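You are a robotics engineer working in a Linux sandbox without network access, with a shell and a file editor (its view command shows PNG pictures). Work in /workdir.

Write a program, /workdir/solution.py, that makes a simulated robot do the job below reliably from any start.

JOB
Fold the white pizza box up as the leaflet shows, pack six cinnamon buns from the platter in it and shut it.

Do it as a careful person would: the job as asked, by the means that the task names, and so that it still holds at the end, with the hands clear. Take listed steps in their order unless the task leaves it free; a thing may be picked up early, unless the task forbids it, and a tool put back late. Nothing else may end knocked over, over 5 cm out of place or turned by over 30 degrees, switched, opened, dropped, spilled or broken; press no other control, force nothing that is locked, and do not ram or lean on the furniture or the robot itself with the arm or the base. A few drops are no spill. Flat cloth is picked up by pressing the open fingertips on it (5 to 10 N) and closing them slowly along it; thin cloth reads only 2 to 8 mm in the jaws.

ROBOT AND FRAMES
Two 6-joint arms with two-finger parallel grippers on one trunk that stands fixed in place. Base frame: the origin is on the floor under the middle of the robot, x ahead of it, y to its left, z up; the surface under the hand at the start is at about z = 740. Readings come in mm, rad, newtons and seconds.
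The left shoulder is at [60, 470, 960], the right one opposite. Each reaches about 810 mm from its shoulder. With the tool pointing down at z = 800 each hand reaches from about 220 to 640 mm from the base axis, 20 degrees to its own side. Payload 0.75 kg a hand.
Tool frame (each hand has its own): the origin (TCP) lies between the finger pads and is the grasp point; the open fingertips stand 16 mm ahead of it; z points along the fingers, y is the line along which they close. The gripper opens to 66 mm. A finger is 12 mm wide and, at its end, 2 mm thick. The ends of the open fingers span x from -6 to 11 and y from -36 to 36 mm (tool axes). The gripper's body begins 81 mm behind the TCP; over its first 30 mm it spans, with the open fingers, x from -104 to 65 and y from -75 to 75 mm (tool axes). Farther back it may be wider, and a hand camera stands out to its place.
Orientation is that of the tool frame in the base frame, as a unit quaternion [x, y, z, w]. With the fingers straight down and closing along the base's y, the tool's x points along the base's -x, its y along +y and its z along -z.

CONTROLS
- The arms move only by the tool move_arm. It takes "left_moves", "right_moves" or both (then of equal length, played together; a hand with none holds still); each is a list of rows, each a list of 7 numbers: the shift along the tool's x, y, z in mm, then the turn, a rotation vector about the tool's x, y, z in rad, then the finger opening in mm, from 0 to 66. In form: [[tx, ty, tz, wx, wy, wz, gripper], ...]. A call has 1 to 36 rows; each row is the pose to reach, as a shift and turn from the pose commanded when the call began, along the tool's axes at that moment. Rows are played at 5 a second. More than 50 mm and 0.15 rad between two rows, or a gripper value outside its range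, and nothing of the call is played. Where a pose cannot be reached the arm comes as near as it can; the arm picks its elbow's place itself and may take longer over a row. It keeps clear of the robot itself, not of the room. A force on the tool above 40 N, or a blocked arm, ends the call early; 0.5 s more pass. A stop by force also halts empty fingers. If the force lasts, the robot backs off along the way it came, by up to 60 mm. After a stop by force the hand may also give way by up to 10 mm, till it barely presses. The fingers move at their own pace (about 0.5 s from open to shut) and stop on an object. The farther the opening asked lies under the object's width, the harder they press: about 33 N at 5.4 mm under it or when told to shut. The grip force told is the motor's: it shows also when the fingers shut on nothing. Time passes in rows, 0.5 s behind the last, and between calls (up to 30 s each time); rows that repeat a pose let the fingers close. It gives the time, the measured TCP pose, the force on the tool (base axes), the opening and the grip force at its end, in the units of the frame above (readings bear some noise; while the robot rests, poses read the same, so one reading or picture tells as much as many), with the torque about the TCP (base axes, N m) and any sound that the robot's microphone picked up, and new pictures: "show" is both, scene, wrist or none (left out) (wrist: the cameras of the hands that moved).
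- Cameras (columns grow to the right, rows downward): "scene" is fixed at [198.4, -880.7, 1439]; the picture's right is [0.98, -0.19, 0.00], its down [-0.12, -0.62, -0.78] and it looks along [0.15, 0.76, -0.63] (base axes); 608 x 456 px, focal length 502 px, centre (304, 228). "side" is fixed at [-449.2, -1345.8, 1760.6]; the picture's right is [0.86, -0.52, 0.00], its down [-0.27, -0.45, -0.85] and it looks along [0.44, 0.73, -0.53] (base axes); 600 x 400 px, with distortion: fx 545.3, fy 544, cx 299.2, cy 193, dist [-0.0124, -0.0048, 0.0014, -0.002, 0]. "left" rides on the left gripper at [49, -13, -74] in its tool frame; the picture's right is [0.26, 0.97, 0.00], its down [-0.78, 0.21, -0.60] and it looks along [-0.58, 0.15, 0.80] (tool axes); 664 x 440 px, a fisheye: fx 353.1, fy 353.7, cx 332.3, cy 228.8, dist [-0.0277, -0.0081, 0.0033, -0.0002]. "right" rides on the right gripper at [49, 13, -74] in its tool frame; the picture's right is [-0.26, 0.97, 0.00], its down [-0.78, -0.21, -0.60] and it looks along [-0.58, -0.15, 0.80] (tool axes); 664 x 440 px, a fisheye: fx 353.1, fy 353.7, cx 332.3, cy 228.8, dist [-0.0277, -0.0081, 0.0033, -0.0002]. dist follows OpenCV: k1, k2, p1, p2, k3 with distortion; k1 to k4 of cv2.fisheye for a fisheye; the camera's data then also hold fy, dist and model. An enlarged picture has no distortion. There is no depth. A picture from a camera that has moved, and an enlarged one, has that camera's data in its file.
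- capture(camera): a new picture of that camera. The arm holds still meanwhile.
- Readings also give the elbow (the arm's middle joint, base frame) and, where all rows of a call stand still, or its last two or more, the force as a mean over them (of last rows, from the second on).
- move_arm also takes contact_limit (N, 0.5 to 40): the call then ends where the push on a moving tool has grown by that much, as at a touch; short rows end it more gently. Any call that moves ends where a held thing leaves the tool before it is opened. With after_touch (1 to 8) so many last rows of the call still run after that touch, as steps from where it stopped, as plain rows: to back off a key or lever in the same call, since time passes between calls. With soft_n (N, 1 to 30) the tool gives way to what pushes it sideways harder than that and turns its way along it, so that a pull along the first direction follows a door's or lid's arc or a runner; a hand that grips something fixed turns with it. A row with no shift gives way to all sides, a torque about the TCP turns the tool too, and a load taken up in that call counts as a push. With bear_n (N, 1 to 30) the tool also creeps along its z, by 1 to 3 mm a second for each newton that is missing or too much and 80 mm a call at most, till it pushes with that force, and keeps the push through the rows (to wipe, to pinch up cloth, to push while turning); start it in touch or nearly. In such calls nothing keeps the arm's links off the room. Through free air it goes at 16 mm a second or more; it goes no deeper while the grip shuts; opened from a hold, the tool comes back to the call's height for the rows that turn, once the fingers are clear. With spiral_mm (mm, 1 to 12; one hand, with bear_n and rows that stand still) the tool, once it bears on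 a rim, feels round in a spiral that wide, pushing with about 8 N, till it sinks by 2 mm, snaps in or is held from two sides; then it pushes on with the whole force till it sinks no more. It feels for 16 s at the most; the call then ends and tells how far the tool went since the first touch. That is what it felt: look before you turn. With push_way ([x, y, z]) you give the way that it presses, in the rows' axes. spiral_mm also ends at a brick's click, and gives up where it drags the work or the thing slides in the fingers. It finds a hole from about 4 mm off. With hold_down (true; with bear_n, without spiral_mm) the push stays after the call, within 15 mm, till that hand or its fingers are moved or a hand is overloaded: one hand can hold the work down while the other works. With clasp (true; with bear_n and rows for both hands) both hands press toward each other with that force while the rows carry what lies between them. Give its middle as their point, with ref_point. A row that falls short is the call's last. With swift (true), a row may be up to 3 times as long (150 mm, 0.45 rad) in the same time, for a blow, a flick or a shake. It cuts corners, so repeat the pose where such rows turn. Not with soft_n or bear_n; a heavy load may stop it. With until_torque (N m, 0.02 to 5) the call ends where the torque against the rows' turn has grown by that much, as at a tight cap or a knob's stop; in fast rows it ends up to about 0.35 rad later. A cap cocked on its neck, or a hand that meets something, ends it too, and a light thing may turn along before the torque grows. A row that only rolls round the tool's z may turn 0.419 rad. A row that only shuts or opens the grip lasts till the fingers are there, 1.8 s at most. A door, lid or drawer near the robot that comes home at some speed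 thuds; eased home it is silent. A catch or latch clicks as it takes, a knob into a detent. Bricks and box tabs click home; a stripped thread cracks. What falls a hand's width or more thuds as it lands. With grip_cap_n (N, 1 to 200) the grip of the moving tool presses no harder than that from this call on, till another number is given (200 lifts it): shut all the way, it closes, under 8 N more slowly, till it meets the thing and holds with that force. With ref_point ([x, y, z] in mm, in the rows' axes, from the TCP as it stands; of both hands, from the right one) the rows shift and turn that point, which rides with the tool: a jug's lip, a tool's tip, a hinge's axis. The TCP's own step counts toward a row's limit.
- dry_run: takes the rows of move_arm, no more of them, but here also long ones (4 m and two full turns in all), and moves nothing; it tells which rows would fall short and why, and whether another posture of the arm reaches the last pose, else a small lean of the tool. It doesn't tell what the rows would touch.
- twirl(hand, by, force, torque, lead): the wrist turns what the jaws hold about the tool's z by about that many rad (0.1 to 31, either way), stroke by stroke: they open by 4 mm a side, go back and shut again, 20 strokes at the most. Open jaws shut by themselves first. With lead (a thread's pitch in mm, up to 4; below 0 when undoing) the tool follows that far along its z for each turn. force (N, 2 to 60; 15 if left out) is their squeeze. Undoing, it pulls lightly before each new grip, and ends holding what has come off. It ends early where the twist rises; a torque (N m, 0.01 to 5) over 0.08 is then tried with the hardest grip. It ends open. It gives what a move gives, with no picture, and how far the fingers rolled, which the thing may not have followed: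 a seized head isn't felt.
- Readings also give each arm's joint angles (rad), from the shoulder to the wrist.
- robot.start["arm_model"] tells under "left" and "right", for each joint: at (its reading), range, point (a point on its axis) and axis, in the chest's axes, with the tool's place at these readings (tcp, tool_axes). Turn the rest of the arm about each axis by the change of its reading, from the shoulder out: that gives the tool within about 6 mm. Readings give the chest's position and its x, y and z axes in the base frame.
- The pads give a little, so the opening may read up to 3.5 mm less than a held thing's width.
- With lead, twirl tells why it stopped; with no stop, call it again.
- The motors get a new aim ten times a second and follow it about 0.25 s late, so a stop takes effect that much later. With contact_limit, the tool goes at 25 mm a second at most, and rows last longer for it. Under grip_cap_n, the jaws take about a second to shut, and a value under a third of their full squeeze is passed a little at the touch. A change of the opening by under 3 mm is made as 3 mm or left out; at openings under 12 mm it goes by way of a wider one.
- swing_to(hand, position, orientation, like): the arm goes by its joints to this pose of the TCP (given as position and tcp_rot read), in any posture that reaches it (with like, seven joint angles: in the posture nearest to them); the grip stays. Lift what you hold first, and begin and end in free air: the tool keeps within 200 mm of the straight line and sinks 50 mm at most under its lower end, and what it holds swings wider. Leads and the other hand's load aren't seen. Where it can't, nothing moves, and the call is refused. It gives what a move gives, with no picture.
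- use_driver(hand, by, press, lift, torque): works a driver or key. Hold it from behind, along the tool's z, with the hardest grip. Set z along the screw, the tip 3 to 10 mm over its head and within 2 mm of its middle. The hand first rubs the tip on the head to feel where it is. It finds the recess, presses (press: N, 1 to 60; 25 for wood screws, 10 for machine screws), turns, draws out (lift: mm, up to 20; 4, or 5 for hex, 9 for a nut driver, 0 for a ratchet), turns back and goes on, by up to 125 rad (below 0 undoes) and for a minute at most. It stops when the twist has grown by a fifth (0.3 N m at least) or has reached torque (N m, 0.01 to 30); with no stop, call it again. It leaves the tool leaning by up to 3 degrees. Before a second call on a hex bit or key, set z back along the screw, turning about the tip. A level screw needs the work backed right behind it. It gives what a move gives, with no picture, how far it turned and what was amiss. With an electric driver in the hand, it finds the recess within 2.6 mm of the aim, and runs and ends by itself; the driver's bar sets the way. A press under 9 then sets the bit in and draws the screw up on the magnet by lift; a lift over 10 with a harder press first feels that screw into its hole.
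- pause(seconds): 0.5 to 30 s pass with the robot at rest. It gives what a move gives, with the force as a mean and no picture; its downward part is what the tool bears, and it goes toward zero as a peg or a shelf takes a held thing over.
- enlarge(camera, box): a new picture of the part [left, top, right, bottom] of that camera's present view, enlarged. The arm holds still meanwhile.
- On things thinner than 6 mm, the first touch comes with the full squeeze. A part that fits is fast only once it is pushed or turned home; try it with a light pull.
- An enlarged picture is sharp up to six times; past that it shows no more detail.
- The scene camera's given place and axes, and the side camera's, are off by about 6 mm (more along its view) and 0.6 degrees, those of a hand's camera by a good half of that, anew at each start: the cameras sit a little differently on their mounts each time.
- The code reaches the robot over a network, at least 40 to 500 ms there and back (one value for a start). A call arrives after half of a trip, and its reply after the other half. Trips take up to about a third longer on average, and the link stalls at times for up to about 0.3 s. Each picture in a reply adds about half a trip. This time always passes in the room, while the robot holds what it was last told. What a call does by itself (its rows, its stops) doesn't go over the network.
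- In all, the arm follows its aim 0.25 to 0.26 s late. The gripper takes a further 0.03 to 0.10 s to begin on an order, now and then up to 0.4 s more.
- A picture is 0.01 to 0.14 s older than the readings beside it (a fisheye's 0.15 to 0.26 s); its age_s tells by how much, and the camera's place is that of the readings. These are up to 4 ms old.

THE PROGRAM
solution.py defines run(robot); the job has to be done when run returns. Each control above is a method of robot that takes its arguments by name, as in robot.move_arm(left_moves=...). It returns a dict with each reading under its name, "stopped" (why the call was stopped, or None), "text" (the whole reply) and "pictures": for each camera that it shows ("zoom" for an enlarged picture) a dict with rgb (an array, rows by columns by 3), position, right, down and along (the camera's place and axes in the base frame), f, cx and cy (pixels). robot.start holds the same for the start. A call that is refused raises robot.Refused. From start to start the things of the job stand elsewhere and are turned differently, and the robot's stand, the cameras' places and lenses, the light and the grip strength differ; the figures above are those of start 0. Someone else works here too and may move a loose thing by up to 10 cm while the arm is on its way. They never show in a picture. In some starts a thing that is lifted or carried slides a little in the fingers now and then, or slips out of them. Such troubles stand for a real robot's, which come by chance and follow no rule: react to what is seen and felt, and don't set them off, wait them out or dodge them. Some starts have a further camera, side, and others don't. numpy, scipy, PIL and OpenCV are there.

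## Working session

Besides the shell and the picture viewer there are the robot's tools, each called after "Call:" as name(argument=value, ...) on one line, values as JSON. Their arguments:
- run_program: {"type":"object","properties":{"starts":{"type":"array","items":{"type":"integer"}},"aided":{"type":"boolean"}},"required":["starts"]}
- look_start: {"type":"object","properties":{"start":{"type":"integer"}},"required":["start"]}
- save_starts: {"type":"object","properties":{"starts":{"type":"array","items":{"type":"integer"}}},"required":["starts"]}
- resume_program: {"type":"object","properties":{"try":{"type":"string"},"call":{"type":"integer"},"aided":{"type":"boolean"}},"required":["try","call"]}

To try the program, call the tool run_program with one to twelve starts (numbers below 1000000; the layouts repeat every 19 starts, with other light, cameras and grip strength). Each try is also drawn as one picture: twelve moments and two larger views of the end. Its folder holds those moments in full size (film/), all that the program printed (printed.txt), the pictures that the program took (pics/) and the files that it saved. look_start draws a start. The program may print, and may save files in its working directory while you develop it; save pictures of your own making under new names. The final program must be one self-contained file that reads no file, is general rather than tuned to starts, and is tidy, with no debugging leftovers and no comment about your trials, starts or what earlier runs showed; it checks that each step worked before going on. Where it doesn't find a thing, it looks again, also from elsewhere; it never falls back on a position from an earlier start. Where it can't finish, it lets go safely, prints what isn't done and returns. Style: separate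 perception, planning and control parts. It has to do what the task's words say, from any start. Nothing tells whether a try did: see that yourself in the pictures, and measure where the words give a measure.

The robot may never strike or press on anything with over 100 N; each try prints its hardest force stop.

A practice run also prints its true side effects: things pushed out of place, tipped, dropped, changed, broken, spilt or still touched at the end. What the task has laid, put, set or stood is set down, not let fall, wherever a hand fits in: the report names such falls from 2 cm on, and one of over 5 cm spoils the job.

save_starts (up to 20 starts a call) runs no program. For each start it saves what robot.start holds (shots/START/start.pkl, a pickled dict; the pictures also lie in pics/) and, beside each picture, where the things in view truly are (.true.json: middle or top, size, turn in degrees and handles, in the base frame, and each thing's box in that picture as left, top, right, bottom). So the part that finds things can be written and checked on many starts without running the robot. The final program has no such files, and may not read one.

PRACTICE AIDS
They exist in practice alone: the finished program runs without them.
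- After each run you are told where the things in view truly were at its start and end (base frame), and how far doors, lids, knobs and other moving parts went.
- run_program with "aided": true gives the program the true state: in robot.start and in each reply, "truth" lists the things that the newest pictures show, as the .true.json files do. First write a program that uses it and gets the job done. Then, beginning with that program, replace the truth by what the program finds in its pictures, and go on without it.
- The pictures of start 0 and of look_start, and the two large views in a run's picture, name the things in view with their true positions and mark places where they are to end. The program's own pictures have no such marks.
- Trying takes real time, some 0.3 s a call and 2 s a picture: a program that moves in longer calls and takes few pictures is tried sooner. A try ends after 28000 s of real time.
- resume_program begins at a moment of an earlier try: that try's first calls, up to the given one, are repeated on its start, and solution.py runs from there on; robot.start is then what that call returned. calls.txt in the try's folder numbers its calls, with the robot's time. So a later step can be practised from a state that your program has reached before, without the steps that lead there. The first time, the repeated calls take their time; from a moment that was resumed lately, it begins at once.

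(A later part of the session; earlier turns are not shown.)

```bash
cd /workdir && cat src/b_perception.py
```

```text
# ======================================================================================
# Perception
# ======================================================================================

WORK_AREA = Grid((120, 820), (-760, 380), 3.0)


def given_place(picture):
    u, _, v = np.linalg.svd(np.stack([picture["right"], picture["down"], picture["along"]], 1))
    return pose(picture["position"], u @ v)


class Picture:
    """A picture with its lens and with the place of its camera in the base frame."""

    def __init__(self, data, place=None, fingers=()):
        self.place = given_place(data) if place is None else place
        self.fisheye = data.get("model") == "fisheye"
        self.lens = np.array([data["f"], data.get("fy", data["f"])])
        self.centre = np.array([data["cx"], data["cy"]]) - 0.5
        self.distortion = np.asarray(data.get("dist", np.zeros(5)), float)
        self.rgb = gaussian_filter(np.asarray(data["rgb"], np.float32), (0.7, 0.7, 0))
        whiteness = self.rgb[..., 2] - 0.45 * self.rgb[..., 0]
        self.whiteness = whiteness / max(np.percentile(whiteness, 95), 10)
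        spread = self.rgb[..., 0] - self.rgb[..., 2]
        dark = (self.rgb.max(-1) < 0.33 * np.percentile(self.rgb.max(-1), 90)) & (spread < 0.3 * self.rgb[..., 0] + 3)
        hidden = cv2.erode(dark.astype(np.uint8), np.ones((7, 7)))
        for corners in fingers:
            cv2.fillConvexPoly(hidden, cv2.convexHull(np.int32(self.pixels(corners))), 1)
        self.hidden = cv2.dilate(hidden, np.ones((13, 13)))

    def pixels(self, points, place=None):
        x, y, z = np.moveaxis(carry(np.linalg.inv(self.place if place is None else place), points), -1, 0)
        k = self.distortion
        if self.fisheye:
            radius = np.hypot(x, y) + 1e-9
            angle = np.minimum(np.arctan2(radius, z), 1.45)
            scale = angle * np.polyval([*k[3::-1], 1], angle ** 2) / radius
            x, y = x * scale, y * scale
        else:
            x, y = (np.clip(c / np.maximum(z, 1e-3), -1.2, 1.2) for c in (x, y))
            square = x * x + y * y
            scale = np.polyval([k[4], k[1], k[0], 1], square)
            x, y = (x * scale + 2 * k[2] * x * y + k[3] * (square + 2 * x * x),
                    y * scale + k[2] * (square + 2 * y * y) + 2 * k[3] * x * y)
        return np.stack([x, y], -1) * self.lens + self.centre

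    @staticmethod
    def sample(image, pixels, order=1, outside=0):
        return map_coordinates(image, [pixels[..., 1], pixels[..., 0]], order=order, cval=outside)

    def shows(self, pixels):
        return self.sample(self.hidden, pixels, 0, 1) == 0

    def from_above(self, grid, height):
        """The picture laid on a level plane, and a mask of the cells that it shows."""
        pixels = self.pixels(grid.points(height)).astype(np.float32)
        return cv2.remap(self.rgb, pixels[..., 0], pixels[..., 1], cv2.INTER_LINEAR), self.shows(pixels)

    def steps(self, image, pixels, normals, reach):
        """Where the image falls most steeply along each normal: the distance and the fall."""
        along = np.arange(-reach - 1, reach + 1.01, 0.5)
        probes = pixels[:, None] + normals[:, None] * along[:, None]
        values = self.sample(image, probes)
        fall = (values[:, :-2] - values[:, 2:]) * (1 - 0.4 * (along[1:-1] / reach) ** 2)
        best, row = np.clip(fall.argmax(1), 1, fall.shape[1] - 2), np.arange(len(fall))
        before, peak, after = (fall[row, best + k] for k in (-1, 0, 1))
        shift = np.clip((before - after) / (2 * (before - 2 * peak + after) - 1e-9), -1, 1)
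        return along[1:-1][best] + shift / 2, np.where(peak >= np.maximum(before, after), peak, 0)


def pixel_normals(picture, points, tangents, toward):
    """The pixels of edge points, and the edges' normals there, on the side of the given vectors."""
    pixels = picture.pixels(points)
    normals = unit((picture.pixels(points + 0.1 * tangents) - pixels)[:, ::-1] * [1, -1])
    sides = np.sum(normals * (picture.pixels(points + 0.1 * toward) - pixels), 1)
    return pixels, normals * np.where(sides < 0, -1, 1)[:, None]


class Edges:
    """The points of the box's edges that a picture should show between white card and anything else."""

    def __init__(self, picture, box, names=PANELS):
        frames, eye, panels = box.panel_frames(), picture.place[:3, 3], [PANELS[name] for name in names]
        owners = np.concatenate([[panel.name] * len(panel.points) for panel in panels])
        local = np.concatenate([panel.points for panel in panels])
        in_hole = np.concatenate([panel.in_hole for panel in panels])
        points = np.concatenate([carry(frames[panel.name], panel.points) for panel in panels])
        tangents = np.concatenate([panel.tangents @ frames[panel.name][:3, :3].T for panel in panels])
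        outward = np.concatenate([panel.normals @ frames[panel.name][:3, :3].T for panel in panels])
        rays, distance = unit(points - eye), np.linalg.norm(points - eye, axis=1)
        across = unit(np.cross(rays, tangents))
        across *= np.where(np.sum(across * outward, 1) < 0, -1, 1)[:, None]
        near_in, white_in = box.first_hits(eye, rays - across * 0.4 / picture.lens[0])
        near_out, white_out = box.first_hits(eye, rays + across * 0.4 / picture.lens[0])
        white_out &= ~in_hole
        in_view = (np.minimum(near_in, near_out) > distance - 6) & (box.first_hits(eye, rays)[0] > distance - 1)
        pixels, normals = pixel_normals(picture, points, tangents, across * np.where(white_in, 1, -1)[:, None])
        keep = (white_in != white_out) & in_view & picture.shows(pixels)
        self.picture, self.owners, self.local = picture, owners[keep], local[keep]
        self.points, self.pixels, self.normals = points[keep], pixels[keep], normals[keep]

    def points_of(self, box):
        frames, points = box.panel_frames(), np.zeros_like(self.local)
        for name in set(self.owners):
            points[self.owners == name] = carry(frames[name], self.local[self.owners == name])
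        return points

    def contrast(self, pixels, width):
        """How much whiter the picture is on the card's side of each point, from 0 to 1."""
        inside, outside = (self.picture.sample(self.picture.whiteness, pixels + k * width * self.normals, 0)
                           for k in (-1, 1))
        drop = (inside - outside) / np.maximum(inside, 0.3)
        return np.where(self.picture.shows(pixels), np.clip((drop - 0.15) / 0.35, 0, 1), 0.3)

    def measure(self, reach):
        """How far the picture's edges lie from the points, and which were found."""
        offsets, fall = self.picture.steps(self.picture.whiteness, self.pixels, self.normals, reach)
        return offsets, (fall > 0.04) & self.picture.shows(self.pixels + self.normals * offsets[:, None])

    def agreement(self, tolerance=1.2):
        offsets, found = self.measure(3)
        return found & (abs(offsets) < tolerance)


def fit_edges(picture, box, hinges, spread, reaches):
    """Fit the camera's place (6 numbers), the box's place (3) and some hinges to the picture's edges.

    `spread` is how far each number may be off. Returns the box, the camera's place and the covariance.
    """
    place, spread = picture.place, np.asarray(spread, float)

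    def state(change):
        change = change * spread
        angles = {name: box.angles[name] + c for name, c in zip(hinges, change[9:])}
        moved = box.moved(box.x + change[6], box.y + change[7], box.yaw + change[8]).bent(angles)
        return moved, place @ from_twist(change[:6])

    change, information = np.zeros(len(spread)), np.eye(len(spread))
    for reach in reaches:
        current, picture.place = state(change)
        edges = Edges(picture, current)
        offsets, found = edges.measure(reach)

        def shifts(trial):
            moved, camera = state(trial)
            return np.sum((picture.pixels(edges.points_of(moved), camera) - edges.pixels) * edges.normals, 1)

        slopes = np.stack([shifts(change + 0.01 * axis) / 0.01 for axis in np.eye(len(change))], 1)
        step, scale = np.zeros(len(change)), max(0.4, reach / 4)
        for _ in range(5):
            weights = found / (scale ** 2 + (slopes @ step - offsets) ** 2) / 4
            information = slopes.T @ (slopes * weights[:, None]) + np.eye(len(change))
            step = np.linalg.solve(information, slopes.T @ (weights * offsets) - change)
        change = change + step
    fitted, picture.place = state(change)
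    return fitted, picture.place, np.linalg.inv(information) * np.outer(spread, spread)


def search_place(picture, box, names, shift, turn, count=8):
    """The place near the given one at which the named panels best match the picture."""
    edges = Edges(picture, box, names)
    local = carry(np.linalg.inv(box.frame), edges.points)
    shifts = np.array(list(itertools.product(*[np.linspace(-shift, shift, 2 * count + 1)] * 2, [0])))
    width = max(2.0, 0.7 * shift / count * picture.lens[0] / np.linalg.norm(box.frame[:3, 3] - picture.place[:3, 3]))
    best, best_score = box, -1
    for yaw in box.yaw + np.linspace(-turn, turn, 2 * count + 1):
        points = carry(on_table(box.x, box.y, yaw), local) + shifts[:, None]
        scores = edges.contrast(picture.pixels(points), width).sum(1)
        if scores.max() > best_score:
            best_score, (x, y, _) = scores.max(), shifts[scores.argmax()]
            best = box.moved(box.x + x, box.y + y, yaw)
    return best


def search_angle(picture, box, hinge):
    """The box with the angle of this hinge that best matches the picture."""
    def score(angle, width):
        edges = Edges(picture, box.bent({hinge: angle}), hanging_on([hinge]))
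        return np.sum(np.maximum(edges.contrast(edges.pixels, width), edges.contrast(edges.pixels, 2)) - 0.4)

    rough = sorted(range(0, 113, 4), key=lambda angle: -score(angle, 5))[:2]
    return box.bent({hinge: max({a + step for a in rough for step in (-2, -1, 0, 1, 2)}, key=lambda a: score(a, 2))})


def track_box(picture, box, worked=(), shift=20, turn=5):
    """The box as a picture shows it, given roughly where it is; None if the picture doesn't match.

    The hinges named in `worked` may have any angle and have to be in sight. Beside the box comes the
    frame in which the hand that took the picture will meet it.
    """
    place, camera_and_box = picture.place, [1.0] * 3 + [0.002] * 3 + [8, 8, 2]
    box = search_place(picture, box, [name for name in PANELS if name not in hanging_on(worked)], shift, turn)
    doubtful = list(worked)
    for attempt in range(2):
        for hinge in doubtful:
            box = search_angle(picture, box, hinge)
        spread = [0.5 if box.angles[name] < 3 and name not in doubtful else 1.5 if name == "wall top" else 4
                  for name in HINGES]
        box = fit_edges(picture, box, HINGES, camera_and_box + spread, (max(6, shift / 4), 5, 4, 3, 2))[0]
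        edges = Edges(picture, box)
        agreement = edges.agreement()
        votes = {name: agreement[edges.owners == name] for name in HINGES}
        doubtful = [name for name in HINGES if name != "wall top" and len(votes[name]) > 5 and votes[name].mean() < 0.35]
        frame, picture.place = place @ np.linalg.inv(picture.place) @ box.frame, place
        if not doubtful:
            break
    seen = all(agreement[np.isin(edges.owners, hanging_on([name]))].sum() > 5 for name in worked)
    return (box, frame) if seen and agreement.sum() > 25 and agreement.mean() > 0.68 else None


def card_likeness(rgb):
    """From -1 for wood to 1 for white card, by the colours of a table that shows some of both."""
    blueness = (rgb[..., 2] + 2) / (rgb[..., 0] + 2)
    lit = blueness[rgb.max(-1) > 0.5 * np.percentile(rgb.max(-1), 95)]
    wood, card = np.percentile(lit, [20, 88])
    return np.clip((2 * blueness - wood - card) / max(card - wood, 0.1) * 2, -1, 1)


def find_blank(picture, box):
    """Look all over the table for the outline of the box. Returns the best place and its score."""
    rgb, shown = picture.from_above(WORK_AREA, TABLE + CARD)
    likeness = np.float32(card_likeness(rgb) * shown)
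    patch, best, best_score = Grid((-390, 391), (-390, 391), WORK_AREA.step), box, -1
    for yaw in range(-90, 91, 2):
        turned = box.moved(0, 0, yaw)
        inside = turned.footprint(patch)
        rim = turned.footprint(patch, 14) & ~inside
        template = np.float32(inside / inside.sum() - rim / rim.sum()) / 2
        scores = cv2.filter2D(likeness, -1, template, borderType=cv2.BORDER_CONSTANT)
        if scores.max() > best_score:
            best_score, best = scores.max(), box.moved(*WORK_AREA.xy.reshape(-1, 2)[scores.argmax()], yaw)
    return best, best_score


def sight_blank(picture, box):
    """Correct the place of a camera that may be some degrees off by the outline of the flat blank.

    Returns the covariance of that place, or None if the picture doesn't match.
    """
    edges = Edges(picture, box)
    turns = np.radians(list(itertools.product(np.arange(-9, 9.1, 1.0), np.arange(-9, 9.1, 1.0), range(-8, 9, 2))))
    places = [picture.place @ from_twist(np.r_[0, 0, 0, turn]) for turn in turns]
    picture.place = max(places, key=lambda place: edges.contrast(picture.pixels(edges.points, place), 5).sum())
    covariance = fit_edges(picture, box, [], [15] * 3 + [0.05] * 3 + [1e-3] * 3, (10, 8, 6, 4, 3, 2, 2))[2]
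    agreement = Edges(picture, box).agreement()
    return covariance[:6, :6] if agreement.sum() > 80 and agreement.mean() > 0.7 else None


def finger_edges(gap):
    """Points on the outlines of the fingertips as a hand camera sees them, with tangents and outward vectors."""
    rows = []
    for s in (-1, 1):
        y = s * (gap / 2 - 0.25)
        for start, along, steps, outward in (
                ([-1.25, y, TIP_Z], [1, 0, 0], np.linspace(1.5, 8.5, 8), [0, 0, 1]),
                ([-1.25, y, TIP_Z], [-0.35, s * 0.09, -1], np.linspace(2, 24, 10), [-1, 0, 0]),
                ([8.8, y + s * 1.2, TIP_Z], [0.19, s * 0.46, -1], np.linspace(3, 24, 10), [1, s, 0])):
            rows += [(np.add(start, np.multiply(along, step)), unit(along), outward) for step in steps]
    return np.array(rows, float).transpose(1, 0, 2)


def finger_hulls(tool, gap):
    corners = np.array([(-1.3, 0, 16), (8.8, 1.2, 16), (-27, 7, -58), (23, 36, -58), (23, 7, -58), (-20, 45, -58)])
    return [carry(tool, (corners + [0, gap / 2, 0]) * [1, s, 1]) for s in (-1, 1)]


MOUNT_SPREAD = np.array([2.5, 2.5, 5, 0.005, 0.005, 0.005])


def sight_fingers(pictures, mount, gap):
    """Find the fingertips in a hand camera's pictures. Returns a function: mount -> errors in pixels."""
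    points, tangents, outward = finger_edges(gap)
    picture = Picture({**pictures[0], "rgb": np.mean([data["rgb"] for data in pictures], 0)}, mount)
    darkness, change = -picture.rgb.mean(-1), np.zeros(6)
    for reach in (20, 12, 8, 5, 3, 3):
        picture.place = mount @ from_twist(change * MOUNT_SPREAD)
        pixels, normals = pixel_normals(picture, points, tangents, outward)
        offsets, fall = picture.steps(darkness, pixels, normals, reach)

        def errors(place):
            return (np.sum((picture.pixels(points, place) - pixels) * normals, 1) - offsets) * (fall > 3)

        change = least_squares(lambda c: np.r_[errors(mount @ from_twist(c * MOUNT_SPREAD)) / max(0.5, reach / 4), c],
                               change, loss="soft_l1").x
    return errors


def calibrate(arms, sightings, fingers, box):
    """Find each arm's joint offsets and camera mount from its sightings of the blank and of its fingertips.

    A sighting is (arm, joint readings, camera in the box frame, covariance). Returns the box and the misfit.
    """
    joint_spread = np.radians([1.0, 0.5, 0.8, 2.5, 2.0, 2.5])
    noise = np.diag(np.r_[[0.4] * 3, [0.0012] * 3] ** 2)
    weights = [np.linalg.inv(np.linalg.cholesky(covariance + noise)) for *_, covariance in sightings]

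    def unpack(x):
        parts = {arm: (part[:6] * joint_spread, arm.given_mount @ from_twist(part[6:] * MOUNT_SPREAD))
                 for arm, part in zip(arms, x[3:].reshape(-1, 12))}
        return parts, box.moved(box.x + 30 * x[0], box.y + 30 * x[1], box.yaw + 5 * x[2])

    def misfits(x):
        parts, placed = unpack(x)
        return np.array([weight @ twist_between(placed.frame @ camera,
                                                arm.kinematics.forward(joints + parts[arm][0]) @ parts[arm][1])
                         for (arm, joints, camera, _), weight in zip(sightings, weights)])

    def residuals(x):
        parts = unpack(x)[0]
        return np.concatenate([x, misfits(x).ravel()] + [fingers[arm](parts[arm][1]) / 0.7 for arm in fingers])

    solution = least_squares(residuals, np.zeros(3 + 12 * len(arms)), loss="soft_l1", f_scale=2).x
    parts, placed = unpack(solution)
    for arm in arms:
        arm.set_calibration(*parts[arm])
    return placed, np.sqrt(np.mean(misfits(solution) ** 2, axis=1))


def standing_things(pictures, box):
    """Mask of the table's cells beside the flat blank on which something pale stands, such as the leaflet."""
    card, near = box.footprint(WORK_AREA), box.footprint(WORK_AREA, 6)
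    around = box.footprint(WORK_AREA, 40) & ~near
    seen, wood = np.zeros((2, *WORK_AREA.shape))
    for picture in pictures:
        rgb, shown = picture.from_above(WORK_AREA, TABLE)
        if (shown & card).any() and (shown & around).any():
            blueness = (rgb[..., 2] + 2) / (rgb[..., 0] + 2)
            limit = 0.42 * np.median(blueness[shown & card]) + 0.58 * np.percentile(blueness[shown & around], 30)
            seen += shown
            wood += shown & (blueness < limit)
    pale = np.uint8((wood < 0.3 * seen) & ~near & (WORK_AREA.xy[..., 0] > 300))
    mask = np.zeros_like(pale)
    for outline in cv2.findContours(cv2.morphologyEx(pale, cv2.MORPH_OPEN, np.ones((5, 5))), cv2.RETR_EXTERNAL,
                                    cv2.CHAIN_APPROX_SIMPLE)[0]:
        if cv2.contourArea(outline) * WORK_AREA.step ** 2 > 2500:
            cv2.fillPoly(mask, [outline], 1)
    return mask > 0


def platter_mask(grid, place, margin=0.0):
    local = carry(np.linalg.inv(place), grid.points(TABLE))
    return np.all(abs(local[..., :2]) < PLATTER / 2 + margin, -1)


def find_platter(picture):
    """The frame of the platter, a brown rectangle that is darker than the table all round; None if not seen."""
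    rgb, shown = picture.from_above(WORK_AREA, PLATTER_TOP)
    level = np.log(rgb[..., 1] + 5)
    brown = (rgb[..., 0] > 1.2 * rgb[..., 1]) & shown
    patch, best, best_score = Grid((-180, 181), (-180, 181), WORK_AREA.step), None, 0.3
    for yaw in range(-90, 90, 2):
        place = on_table(0, 0, yaw)
        local = carry(np.linalg.inv(place), patch.points(TABLE))
        score = 0
        for axis, sign in itertools.product((0, 1), (-1, 1)):
            shift = sign * 5 * place[:2, axis] / WORK_AREA.step
            outer, inner = (cv2.warpAffine(np.float32(np.dstack([level, brown, shown])),
                                           np.c_[np.eye(2), -k * shift], level.shape[::-1]) for k in (1, -1))
            step = np.clip((outer[..., 0] - inner[..., 0]) / 0.25, 0, 1) * inner[..., 1] * outer[..., 2]
            edge = np.float32((abs(sign * local[..., axis] - PLATTER[axis] / 2) < 2)
                              & (abs(local[..., 1 - axis]) < PLATTER[1 - axis] / 2))
            score = score + cv2.filter2D(step, -1, edge / edge.sum() / 4, borderType=cv2.BORDER_CONSTANT)
        score = gaussian_filter(score, 1.0)
        if score.max() > best_score:
            best_score, best = score.max(), on_table(*WORK_AREA.xy.reshape(-1, 2)[score.argmax()], yaw)
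    return best


def find_buns(picture, floor, centre, reach):
    """The middles (x, y) of the buns that lie at about this height near a point, the clearest first.

    A bun shows as an orange patch whose edges, those of its spiral too, run round one point.
    """
    grid = Grid((centre[0] - reach, centre[0] + reach), (centre[1] - reach, centre[1] + reach), 1.0)
    offsets = Grid((-30, 31), (-30, 31), 1.0).xy @ [1, 1j]
    radius, around = abs(offsets), (offsets / np.maximum(abs(offsets), 1)) ** 2

    def roundness(height, inner, outer):
        rgb, shown = picture.from_above(grid, floor + height)
        slope_y, slope_x = np.gradient(np.log(rgb + 8), axis=(0, 1))
        slope = slope_x + 1j * slope_y
        edges = np.sum(slope ** 2, -1) / (np.sum(abs(slope) ** 2, -1) + 0.04 ** 2) * shown
        ring = (radius > inner) & (radius < outer)
        orange = np.float32(shown & (rgb[..., 0] > 1.25 * rgb[..., 1]) & (rgb[..., 1] > 1.1 * rgb[..., 2]))
        return (sum(cv2.filter2D(part(edges), -1, part(around) * ring / ring.sum()) for part in (np.real, np.imag)),
                cv2.blur(orange, (30, 30)))

    spiral, orange = roundness(BUN_HEIGHT - 2, 5, 20)
    outline = roundness(BUN_HEIGHT / 2, BUN_RADIUS - 3, BUN_RADIUS + 2)[0]
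    score, found = gaussian_filter(spiral + outline, 1.5) * (orange > 0.5), []
    while score.max() > 0.6:
        found.append(grid.xy.reshape(-1, 2)[score.argmax()])
        score[np.linalg.norm(grid.xy - found[-1], axis=-1) < 1.6 * BUN_RADIUS] = 0
    return np.reshape(found, (-1, 2))
```

```bash
cd /workdir && cat dev/h.py dev/x.py dev/L dev/v.py dev/mont.py dev/build.py solution.py
```

```text
"""dev harness: logging proxy + checkpoints around final.py"""
import sys,pickle,time,traceback,os
sys.path.insert(0,'/workdir/dev')
import final
from final import *
np.set_printoptions(suppress=True,precision=1,linewidth=170)
LOG=open('log.txt','w')
def log(*a): print(*a,file=LOG,flush=True)
def short(n): return ''.join(w[0] for w in n.split())
def angles(r):
    o=[]
    for t in r.get('truth') or []:
        n=t['name']
        if n=='white pizza box': o.append('[%.0f %.0f %.0f %.0f t%s]'%(*t['centre'],(t['yaw']%360)-180,t['tilt']))
        elif 'now' in t and abs(t['now'])>1.5: o.append('%s %.0f'%(short(n[16:]),t['now']))
    return ' '.join(o[:1]+sorted(o[1:]))
def show(b): return None if b is None else '[%.1f %.1f %.1f] '%(b.x,b.y,b.yaw)+' '.join(sorted('%s %.0f'%(short(n),a) for n,a in b.angles.items() if abs(a)>1.5))
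class Proxy:
    verbose=False
    def __init__(s,robot,n=0):
        s._r=robot;s.n=n;s.start=robot.start;s.Refused=robot.Refused;s.last=robot.start;s.known={};s.note(robot.start)
    def note(s,r):
        s.last=r; s.t=r.get('t',getattr(s,'t',0))
        for t in r.get('truth') or []:
            if t['name']=='white pizza box': s.known['box']=t
            elif 'now' in t: s.known[t['name'][16:]]=t['now']
    def truth(s):
        t=s.known['box']; return Box(t['centre'][0],t['centre'][1],t['yaw']%360-180,{h:s.known.get(h,0.) for h in HINGES})
    def __getattr__(s,k):
        f=getattr(s._r,k)
        def g(**kw):
            s.n+=1; r=f(**kw); s.note(r)
            snd=[l for l in r['text'].split('\n') if 'ound' in l or 'heard' in l]
            if k=='move_arm' and (s.verbose or r['stopped'] or snd):
                h='left' if 'left_moves' in kw else 'right'
                log('  .',s.n,h[0],'t%.0f'%r['t'],'F%.0f,%.0f,%.0f'%tuple(r[h+'_force']),'g',r[h+'_finger_gap'],r[h+'_grasp_force'],(r['stopped'] or '')[:100],snd or '',angles(r))
            return r
        return g
def tips(A):
    T=A.pose;g=A.gap/2
    return 'h%.1f,%.1f'%tuple((T@[TIP_X,y,16,1])[2]-740 for y in (-g,g))
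def st(A,tag=''):
    r=A.reading; log(tag,A.side[0],'t%.0f'%r['t'],'e%.0f,%.0f,%.0f'%tuple(A.pose[:3,3]-A.goal[:3,3]),'F%.0f,%.0f,%.0f'%tuple(r[A.side+'_force']),tips(A),'g',A.gap,r[A.side+'_grasp_force'],angles(r))
SC={}
def zoom(robot,X,half=110,cam='scene'):
    if cam not in SC: SC[cam]=robot.capture(camera=cam)['pictures'][cam]
    p=SC[cam]
    d=np.array(X)-p['position']; z=d@p['along']; q=np.array([p['f']*(d@p['right'])/z+p['cx'],p['f']*(d@p['down'])/z+p['cy']]); w=half*p['f']/z
    H,W=p['rgb'].shape[:2]; q=np.clip(q,[w,w*.75],[W-w,H-w*.75])
    r=robot.enlarge(camera=cam,box=[int(q[0]-w),int(q[1]-w*.75),int(q[0]+w),int(q[1]+w*.75)]); log('   zoom',angles(r)); return r
class P(pickle.Pickler):
    def persistent_id(s,o): return 'robot' if isinstance(o,Proxy) else None
def stages(robot,init,L,stop=None):
    t=robot.start.get('t',0); robot=Proxy(robot)
    key=lambda r:'/workdir/dev/ck/%.1f_%.1f_%.1f.pkl'%(r['t'],r['right_position'][0],r['left_position'][0])
    if t>0.5:
        import glob; num=lambda f:np.array(f.split('/')[-1][:-4].split('_'),float); f=min(glob.glob('/workdir/dev/ck/*_*.pkl'),key=lambda f:abs(num(f)-num(key(robot.start)))@[3,1,1])
        u=pickle.Unpickler(open(f,'rb')); u.persistent_load=lambda _:robot
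        J,robot.n,robot.known,last=u.load(); i=[n for n,_ in L].index(last)+1
    else: J=init(robot); i=0
    for name,f in L[i:]:
        log('==',name); t0=time.time()
        try: f(J)
        except Exception:
            log(''.join(traceback.format_exc().splitlines(True)[-7:])); zoom(robot,robot.truth().frame[:3,3],220); return
        r=robot.pause(seconds=0.5)
        P(open(key(r),'wb')).dump((J,robot.n,robot.known,name)); log('CKPT',name,'call',robot.n,'t%.0f'%r['t'],'real %.0f'%(time.time()-t0),angles(r))
        if name==stop: break
def spy():
    """log what the job sees beside the truth"""
    def wrap(cls,name,after=None,before=None):
        f=getattr(cls,name)
        def g(*a,**k):
            if before: before(*a,**k)
            r=f(*a,**k)
            if after: after(r,*a,**k)
            return r
        setattr(cls,name,g)
    def looked(r,J,arm,*a,**k):
        T=J.robot.truth(); b=J.box; seen={t['name'][16:] for t in J.robot.last.get('truth') or []}
        d=' '.join('%s %.0f/%.0f'%(short(n),b.angles[n],T.angles[n]) for n in HINGES if n in seen and (abs(b.angles[n]-T.angles[n])>3.5 or (a and n in a[0])))
        log('look',J.robot.n,arm.side[0],'t%.0f'%J.robot.t,'[%.0f %.0f %.0f] d%.0f,%.0f,%.0f'%(T.x,T.y,T.yaw,b.x-T.x,b.y-T.y,b.yaw-T.yaw),'z%.1f a%.1f,%.1f'%(J.frame[2,3]-740,*np.degrees(J.frame[2,:2])),d)
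        if hasattr(final,'_last'): pickle.dump(final._last+(T,),open('look%03d.pkl'%J.robot.n,'wb'))
    wrap(Job,'look',looked)
    def tb(r,picture,box,*a):
        final._last=(picture.data,picture.place,picture.fingers,box,a)
        if r is None: log('   LOST'); pickle.dump(final._last+(None,),open('lost%d.pkl'%(time.time()%1e5),'wb'))
    wrap(final,'track_box',tb)
    def pic(r,s,data,place=None,fingers=()): s.data=data; s.fingers=fingers
    wrap(Picture,'__init__',pic)
    wrap(final,'drag',before=lambda arm,f,sh:log('drag',sh))
    wrap(final,'slide_by_side',before=lambda arm,side,f,g:log('slide',side,g[:2,3],'%.0f'%np.degrees(np.arctan2(g[1,0],g[0,0]))))
    wrap(final,'touch_down',lambda r,arm,*a,**k:log('   down','e%.1f,%.1f,%.1f'%tuple(arm.pose[:3,3]-arm.goal[:3,3]),'F%.0f'%arm.reading[arm.side+'_force'][2],tips(arm)))
    wrap(Pinch,'let_go',before=lambda s:log('   top tilt %.0f g %.0f'%(s.tilt,s.arm.gap),' '.join('%s %.0f'%(short(n),s.arm.robot.known.get(n,-99)) for n in [s.crease.name])))
    wrap(final,'calibrate',lambda r,arms,*a:log('cal',show(r[0]),r[1],*[np.degrees(A.offsets) for A in arms]))
from h import *
def hold(J):
    R,L=J.right,J.left
    hands=[(L,t) for t in RollOver.key_poses()]+[(R,RollOver.HOLD)]
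    J.make_room(hands); log('margin',J.room.margin(J.box,hands))
    T=J.frame@RollOver.HOLD; R.travel(raised(T,CLEAR),10); R.move(T); R.play([T]*2,push=(0,0,-20)); st(R,'hold')
    L.travel(view_pose(L,carry(J.box.frame,[0,110,0]),rot_z(-70)@DOWN,240,30),OPEN); J.look(L)
def front(J): zoom(J.robot,carry(J.box.frame,[0,80,30]),150)
def raising(J):
    L=J.left; T=J.frame@RollOver.approach(); L.travel(raised(T,CLEAR),OPEN,grip_cap_n=25); L.move(T); L.settle(1.5); st(L,'down'); front(J)
    P=RollOver.raising()
    for k in range(0,len(P),3):
        L.play([J.frame@p for p,g in P[k:k+3]],OPEN); st(L,'raise')
    front(J)
def rolling(J):
    L=J.left; P=RollOver.rolling()
    for k in range(0,len(P),2):
        L.play([J.frame@p for p,g in P[k:k+2]],[g for p,g in P[k:k+2]]); st(L,'roll')
        if k%4==2: front(J)
    L.grip(0); st(L,'squeeze'); front(J)
    for k in range(3): L.move(raised(L.goal,-3),step=2); st(L,'desc')
    front(J)
def release(J):
    L=J.left; L.grip(30); st(L,'open'); lift_clear(L); st(L,'up'); front(J)
#!/bin/bash
cd /workdir; d=$(ls -d runs/* | tail -1); echo $d; tail -n ${1:-100} $d/log.txt | grep -v '^end' | grep -v '^   tilt' | sed -E "s/ \| (${2:-zzz}) -?[0-9]+//g" | cut -c1-150
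"""replay saved looks: python3 dev/v.py RUN n n n  -> /tmp/m.png (fit green/red, truth blue)"""
import sys,pickle,glob,time; sys.path.insert(0,'/workdir/dev')
from final import *
from PIL import Image
short=lambda n:''.join(w[0] for w in n.split())
def replay(f,draw=True):
    data,place,fingers,box,a,T=pickle.load(open(f,'rb')); a=tuple([list(x[0])[:1] if len(x) and isinstance(x[0],dict) else x for x in a[:1]])+a[1:]; p=Picture(data,place,fingers); t=time.time(); r=track_box(p,box,*a); t=time.time()-t
    b=r[0] if r else box; T=T or box
    txt='%s %.1fs %s d%.0f,%.0f,%.0f z%.1f '%(f[-7:-4],t,'' if r else 'LOST',b.x-T.x,b.y-T.y,b.yaw-T.yaw,r[1][2,3]-740 if r else 0)+' '.join('%s %.0f/%.0f'%(short(n),b.angles[n],T.angles[n]) for n in HINGES if abs(b.angles[n]-T.angles[n])>3.5)
    if not draw: return txt,None
    if r: p.place=b.frame@np.linalg.inv(r[1])@place
    E=Edges(p,b); ag=E.agreement(); im=np.ascontiguousarray(data['rgb']).copy()
    for q,g in zip(E.pixels,ag): cv2.circle(im,(int(q[0]*16),int(q[1]*16)),22,(0,200,0) if g else (255,0,0),-1,cv2.LINE_AA,4)
    return txt+' n%d %.2f'%(len(ag),ag.mean()),im
if __name__=='__main__':
    run=glob.glob('/workdir/runs/%s*'%sys.argv[1])[0]
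    if len(sys.argv)==2:
        for f in sorted(glob.glob(run+'/look*.pkl')): print(replay(f,False)[0])
        sys.exit()
    ims=[]
    for n in sys.argv[2:]:
        txt,im=replay(glob.glob(run+'/lo*%s.pkl'%n.zfill(3))[0]); print(txt); ims.append(im)
    if len(ims)%2 and len(ims)>1: ims.append(ims[0]*0)
    Image.fromarray(np.vstack([np.hstack(ims[i:i+2]) for i in range(0,len(ims),2)])).save('/tmp/m.png')
import sys,glob
from PIL import Image
run=sorted(glob.glob('/workdir/runs/*'))[-1] if len(sys.argv)<5 else glob.glob('/workdir/runs/%s*'%sys.argv[4])[0]
pat=sys.argv[1]; cols=int(sys.argv[2]); sel=sys.argv[3] if len(sys.argv)>3 else ':'
fs=sorted(f for p in pat.split(',') for f in glob.glob(run+'/pics/*%s*.png'%p) if '/000_' not in f)
fs=eval('fs[%s]'%sel) if ':' in sel else [fs[int(i)] for i in sel.split(',')]
if not fs: sys.exit()
W=min(608,1500//cols);H=W*3//4
M=Image.new('RGB',(W*cols,H*((len(fs)+cols-1)//cols)))
for i,f in enumerate(fs):
    im=Image.open(f); im.thumbnail((W,H),Image.LANCZOS); M.paste(im,((i%cols)*W,(i//cols)*H))
M.save('/tmp/m.png'); print([f.split('/')[-1][:-4] for f in fs])
import glob
open('/workdir/dev/final.py','w').write(''.join(open(f).read() for f in sorted(glob.glob('/workdir/src/*.py'))))
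import sys; sys.path.insert(0,'/workdir/dev')
from x import *
spy()
def run(robot): stages(robot,Job,[('survey',Job.survey),('sides',Job.fold_sides),('ears',lambda J:J.fold_ears('front')),('roll',lambda J:J.fold(ROLL)),('fw',lambda J:J.fold(FRONT_WALL)),('hold',hold),('raising',raising),('rolling',rolling),('release',release)])
```

```bash
cd /workdir && dev/L 70; python3 dev/mont.py zoom 3
```

```text
runs/035_start12
look 217 r t401 [419 -251 -6] d1,-3,-0 z0.3 a0.0,-0.0 
   down e-0.5,-0.0,1.1 F18 h4.1,8.1
look 225 r t417 [418 -253 -6] d1,-3,-1 z0.5 a-0.0,-0.0 lfe 65/65
CKPT ears call 226 t420 real 55 [418 -253 742 -6 t0] lfe 65 ls 69 rfe 74 rs 67
== roll
look 228 r t421 [418 -253 -6] d0,-3,-0 z0.4 a-0.0,-0.0 
   down e0.2,0.3,1.3 F18 h4.4,1.7
   top tilt 36 g 36 iw -1
look 239 r t446 [415 -257 -6] d0,-2,-0 z0.7 a0.0,-0.0 wt 0/6 iw 5/-1
   down e0.2,-0.2,0.9 F18 h4.4,2.0
   top tilt 45 g 54 iw 21
look 254 r t477 [413 -262 -5] d1,-2,-1 z0.8 a0.0,-0.0 wt 0/11 iw 15/5
   down e0.8,0.1,0.9 F16 h4.2,2.4
   top tilt 45 g 50 iw 28
look 269 r t501 [411 -268 -5] d1,-3,-0 z0.7 a-0.0,-0.0 wt 0/15 iw 24/10
   down e1.2,1.0,1.1 F15 h4.6,2.3
   top tilt 45 g 44 iw 41
look 284 r t526 [408 -274 -4] d1,-3,-1 z0.6 a0.0,-0.0 wt 0/16 iw 33/18
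   down e0.7,0.6,0.6 F17 h4.2,1.6
   top tilt 45 g 4 iw 36
look 299 r t553 [405 -282 -4] d1,-3,-1 z0.1 a-0.0,-0.0 wt 0/51 iw 77/23
   down e-0.2,-0.3,1.0 F18 h4.0,1.4
  . 303 r t563 F-3,-2,3 g 15.2 2.9 stopped in row 14 (right hand): the held thing left the tool; the commanded pose is now the measured  [405 -282 742
   top tilt 40 g 15 iw 31
look 306 r t568 [405 -285 -4] d1,-3,-1 z-0.4 a-0.0,0.0 wt 0/67 iw 88/23
CKPT roll call 307 t571 real 186 [405 -285 742 -4 t0] iw 23 lfe 65 ls 69 rfe 74 rs 67 wt 67
== fw
look 309 r t572 [405 -285 -4] d1,-3,-1 z-0.7 a-0.0,0.0 wt 0/67 iw 93/23
   down e1.2,-0.4,2.0 F21 h4.2,1.3
   top tilt 45 g 52 fw 46
look 324 r t602 [404 -285 -4] d1,-3,-1 z-0.4 a-0.0,0.0 fw 59/19 wt 0/67
CKPT fw call 325 t605 real 49 [404 -285 742 -4 t0] fw 19 iw 20 lfe 65 ls 69 rfe 74 rs 67 wt 67
== hold
slide left side [ 312. -164.] 0
look 334 r t625 [310 -161 1] d-6,-1,-1 z0.2 a0.0,0.0 iw 53/20 bw 18/-0 ls 67/79 lfe 72/64
margin 19.375077370306542
hold r t633 e2,1,1 F-6,-3,23 h5.0,8.9 g 7.8 0.1 [312 -159 741 1 t0] fw 15 lfe 64 ls 79 rfe 74 rs 67
   LOST
   LOST
look 342 l t641 [312 -159 1] d1,-2,-1 z0.1 a0.0,-0.0 fw 24/15 bw 12/0
CKPT hold call 343 t647 real 63 [312 -159 741 1 t0] fw 15 lfe 64 ls 79 rfe 74 rs 67
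== raising
down l t657 e0,3,4 F-4,4,8 h52.4,13.5 g 66.0 0.1 [313 -159 741 1 t0] fw 15 iw 20 lfe 64 rfe 74 rs 67 wt 67
   zoom [313 -159 741 1 t0] fw 15 iw 20 lfe 64 rfe 74 rs 67 wt 67
raise l t659 e2,4,2 F2,-0,-6 h57.1,18.1 g 66.0 0.1 [313 -159 741 1 t0] fw 20 iw 20 lfe 64 rfe 74 rs 67 wt 67
raise l t660 e5,9,-2 F-0,4,-7 h69.8,31.2 g 66.0 0.1 [313 -159 741 1 t0] fw 37 iw 20 lfe 67 rfe 74 rs 67 wt 67
raise l t662 e8,11,-5 F-3,15,3 h76.6,38.4 g 66.0 0.4 [313 -159 741 1 t0] fw 56 iw 20 lfe 75 rfe 78 rs 67 wt 64
raise l t663 e10,12,-3 F-4,18,4 h79.0,40.7 g 66.0 0.6 [313 -159 741 1 t0] fw 72 iw 20 lfe 88 rfe 90 rs 67 wt 56
   zoom [313 -159 741 1 t0] fw 73 iw 20 lfe 89 rfe 91 rs 67 wt 56
CKPT raising call 356 t665 real 29 [313 -159 741 1 t0] fw 73 iw 20 lfe 89 rfe 92 rs 67 wt 56
== rolling
roll l t666 e10,5,6 F-2,13,6 h73.2,42.4 g 61.0 21.8 [313 -159 741 1 t0] fw 77 iw 35 lfe 94 rfe 97 rs 67 wt 45
roll l t668 e10,1,12 F-2,11,7 h69.6,44.1 g 60.2 18.6 [313 -159 741 1 t0] fw 80 iw 35 lfe 100 rfe 103 rs 68 wt 45
   zoom [313 -159 741 1 t0] fw 80 iw 36 lfe 99 rfe 103 rs 68 wt 45
roll l t669 e10,-0,16 F-1,10,7 h63.6,44.8 g 58.0 19.6 [313 -159 741 1 t0] fw 80 iw 39 lfe 100 rfe 104 rs 68 wt 43
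roll l t671 e10,-5,22 F-1,7,9 h59.8,46.9 g 56.8 23.6 [313 -159 741 1 t0] fw 83 iw 43 lfe 105 rfe 109 rs 70 wt 41
   zoom [313 -159 741 1 t0] fw 82 iw 43 lfe 104 rfe 109 rs 70 wt 41
roll l t672 e10,-10,26 F1,2,8 h57.7,48.6 g 56.0 21.0 [313 -159 741 1 t0] fw 84 iw 44 lfe 107 rfe 111 rs 71 wt 41
roll l t674 e10,-12,27 F8,-18,11 h57.3,49.5 g 55.6 19.5 [313 -159 741 1 t0] fw 82 iw 45 lfe 105 rfe 110 rs 71 wt 42
   zoom [313 -159 741 1 t0] fw 81 iw 45 lfe 104 rfe 109 rs 71 wt 42
  . 366 l t676 F-3,9,4 g 36.4 20.7 stopped in row 1 (left hand): the held thing left the tool; the commanded pose is now the measured o  [313 -158 741
    ~~~~~~^^^^^^^^^^^^^^^^^^^^^^^^^^^^^^^^^^^^^^^^^^^^^^^^^^^^^^^^^
  File "/workdir/dev/final.py", line 994, in play
    self.send(rows, **options)
    ~~~~~~~~~^^^^^^^^^^^^^^^^^
  File "/workdir/dev/final.py", line 980, in send
    raise Stopped(self.reading["stopped"])
final.Stopped: stopped in row 1 (left hand): the held thing left the tool; the commanded pose is now the measured one

   zoom [313 -158 741 1 t0] fw 63 iw 25 lfe 80 rfe 78 rs 70 wt 51
['402_zoom', '407_zoom', '411_zoom', '414_zoom', '417_zoom', '419_zoom']
```

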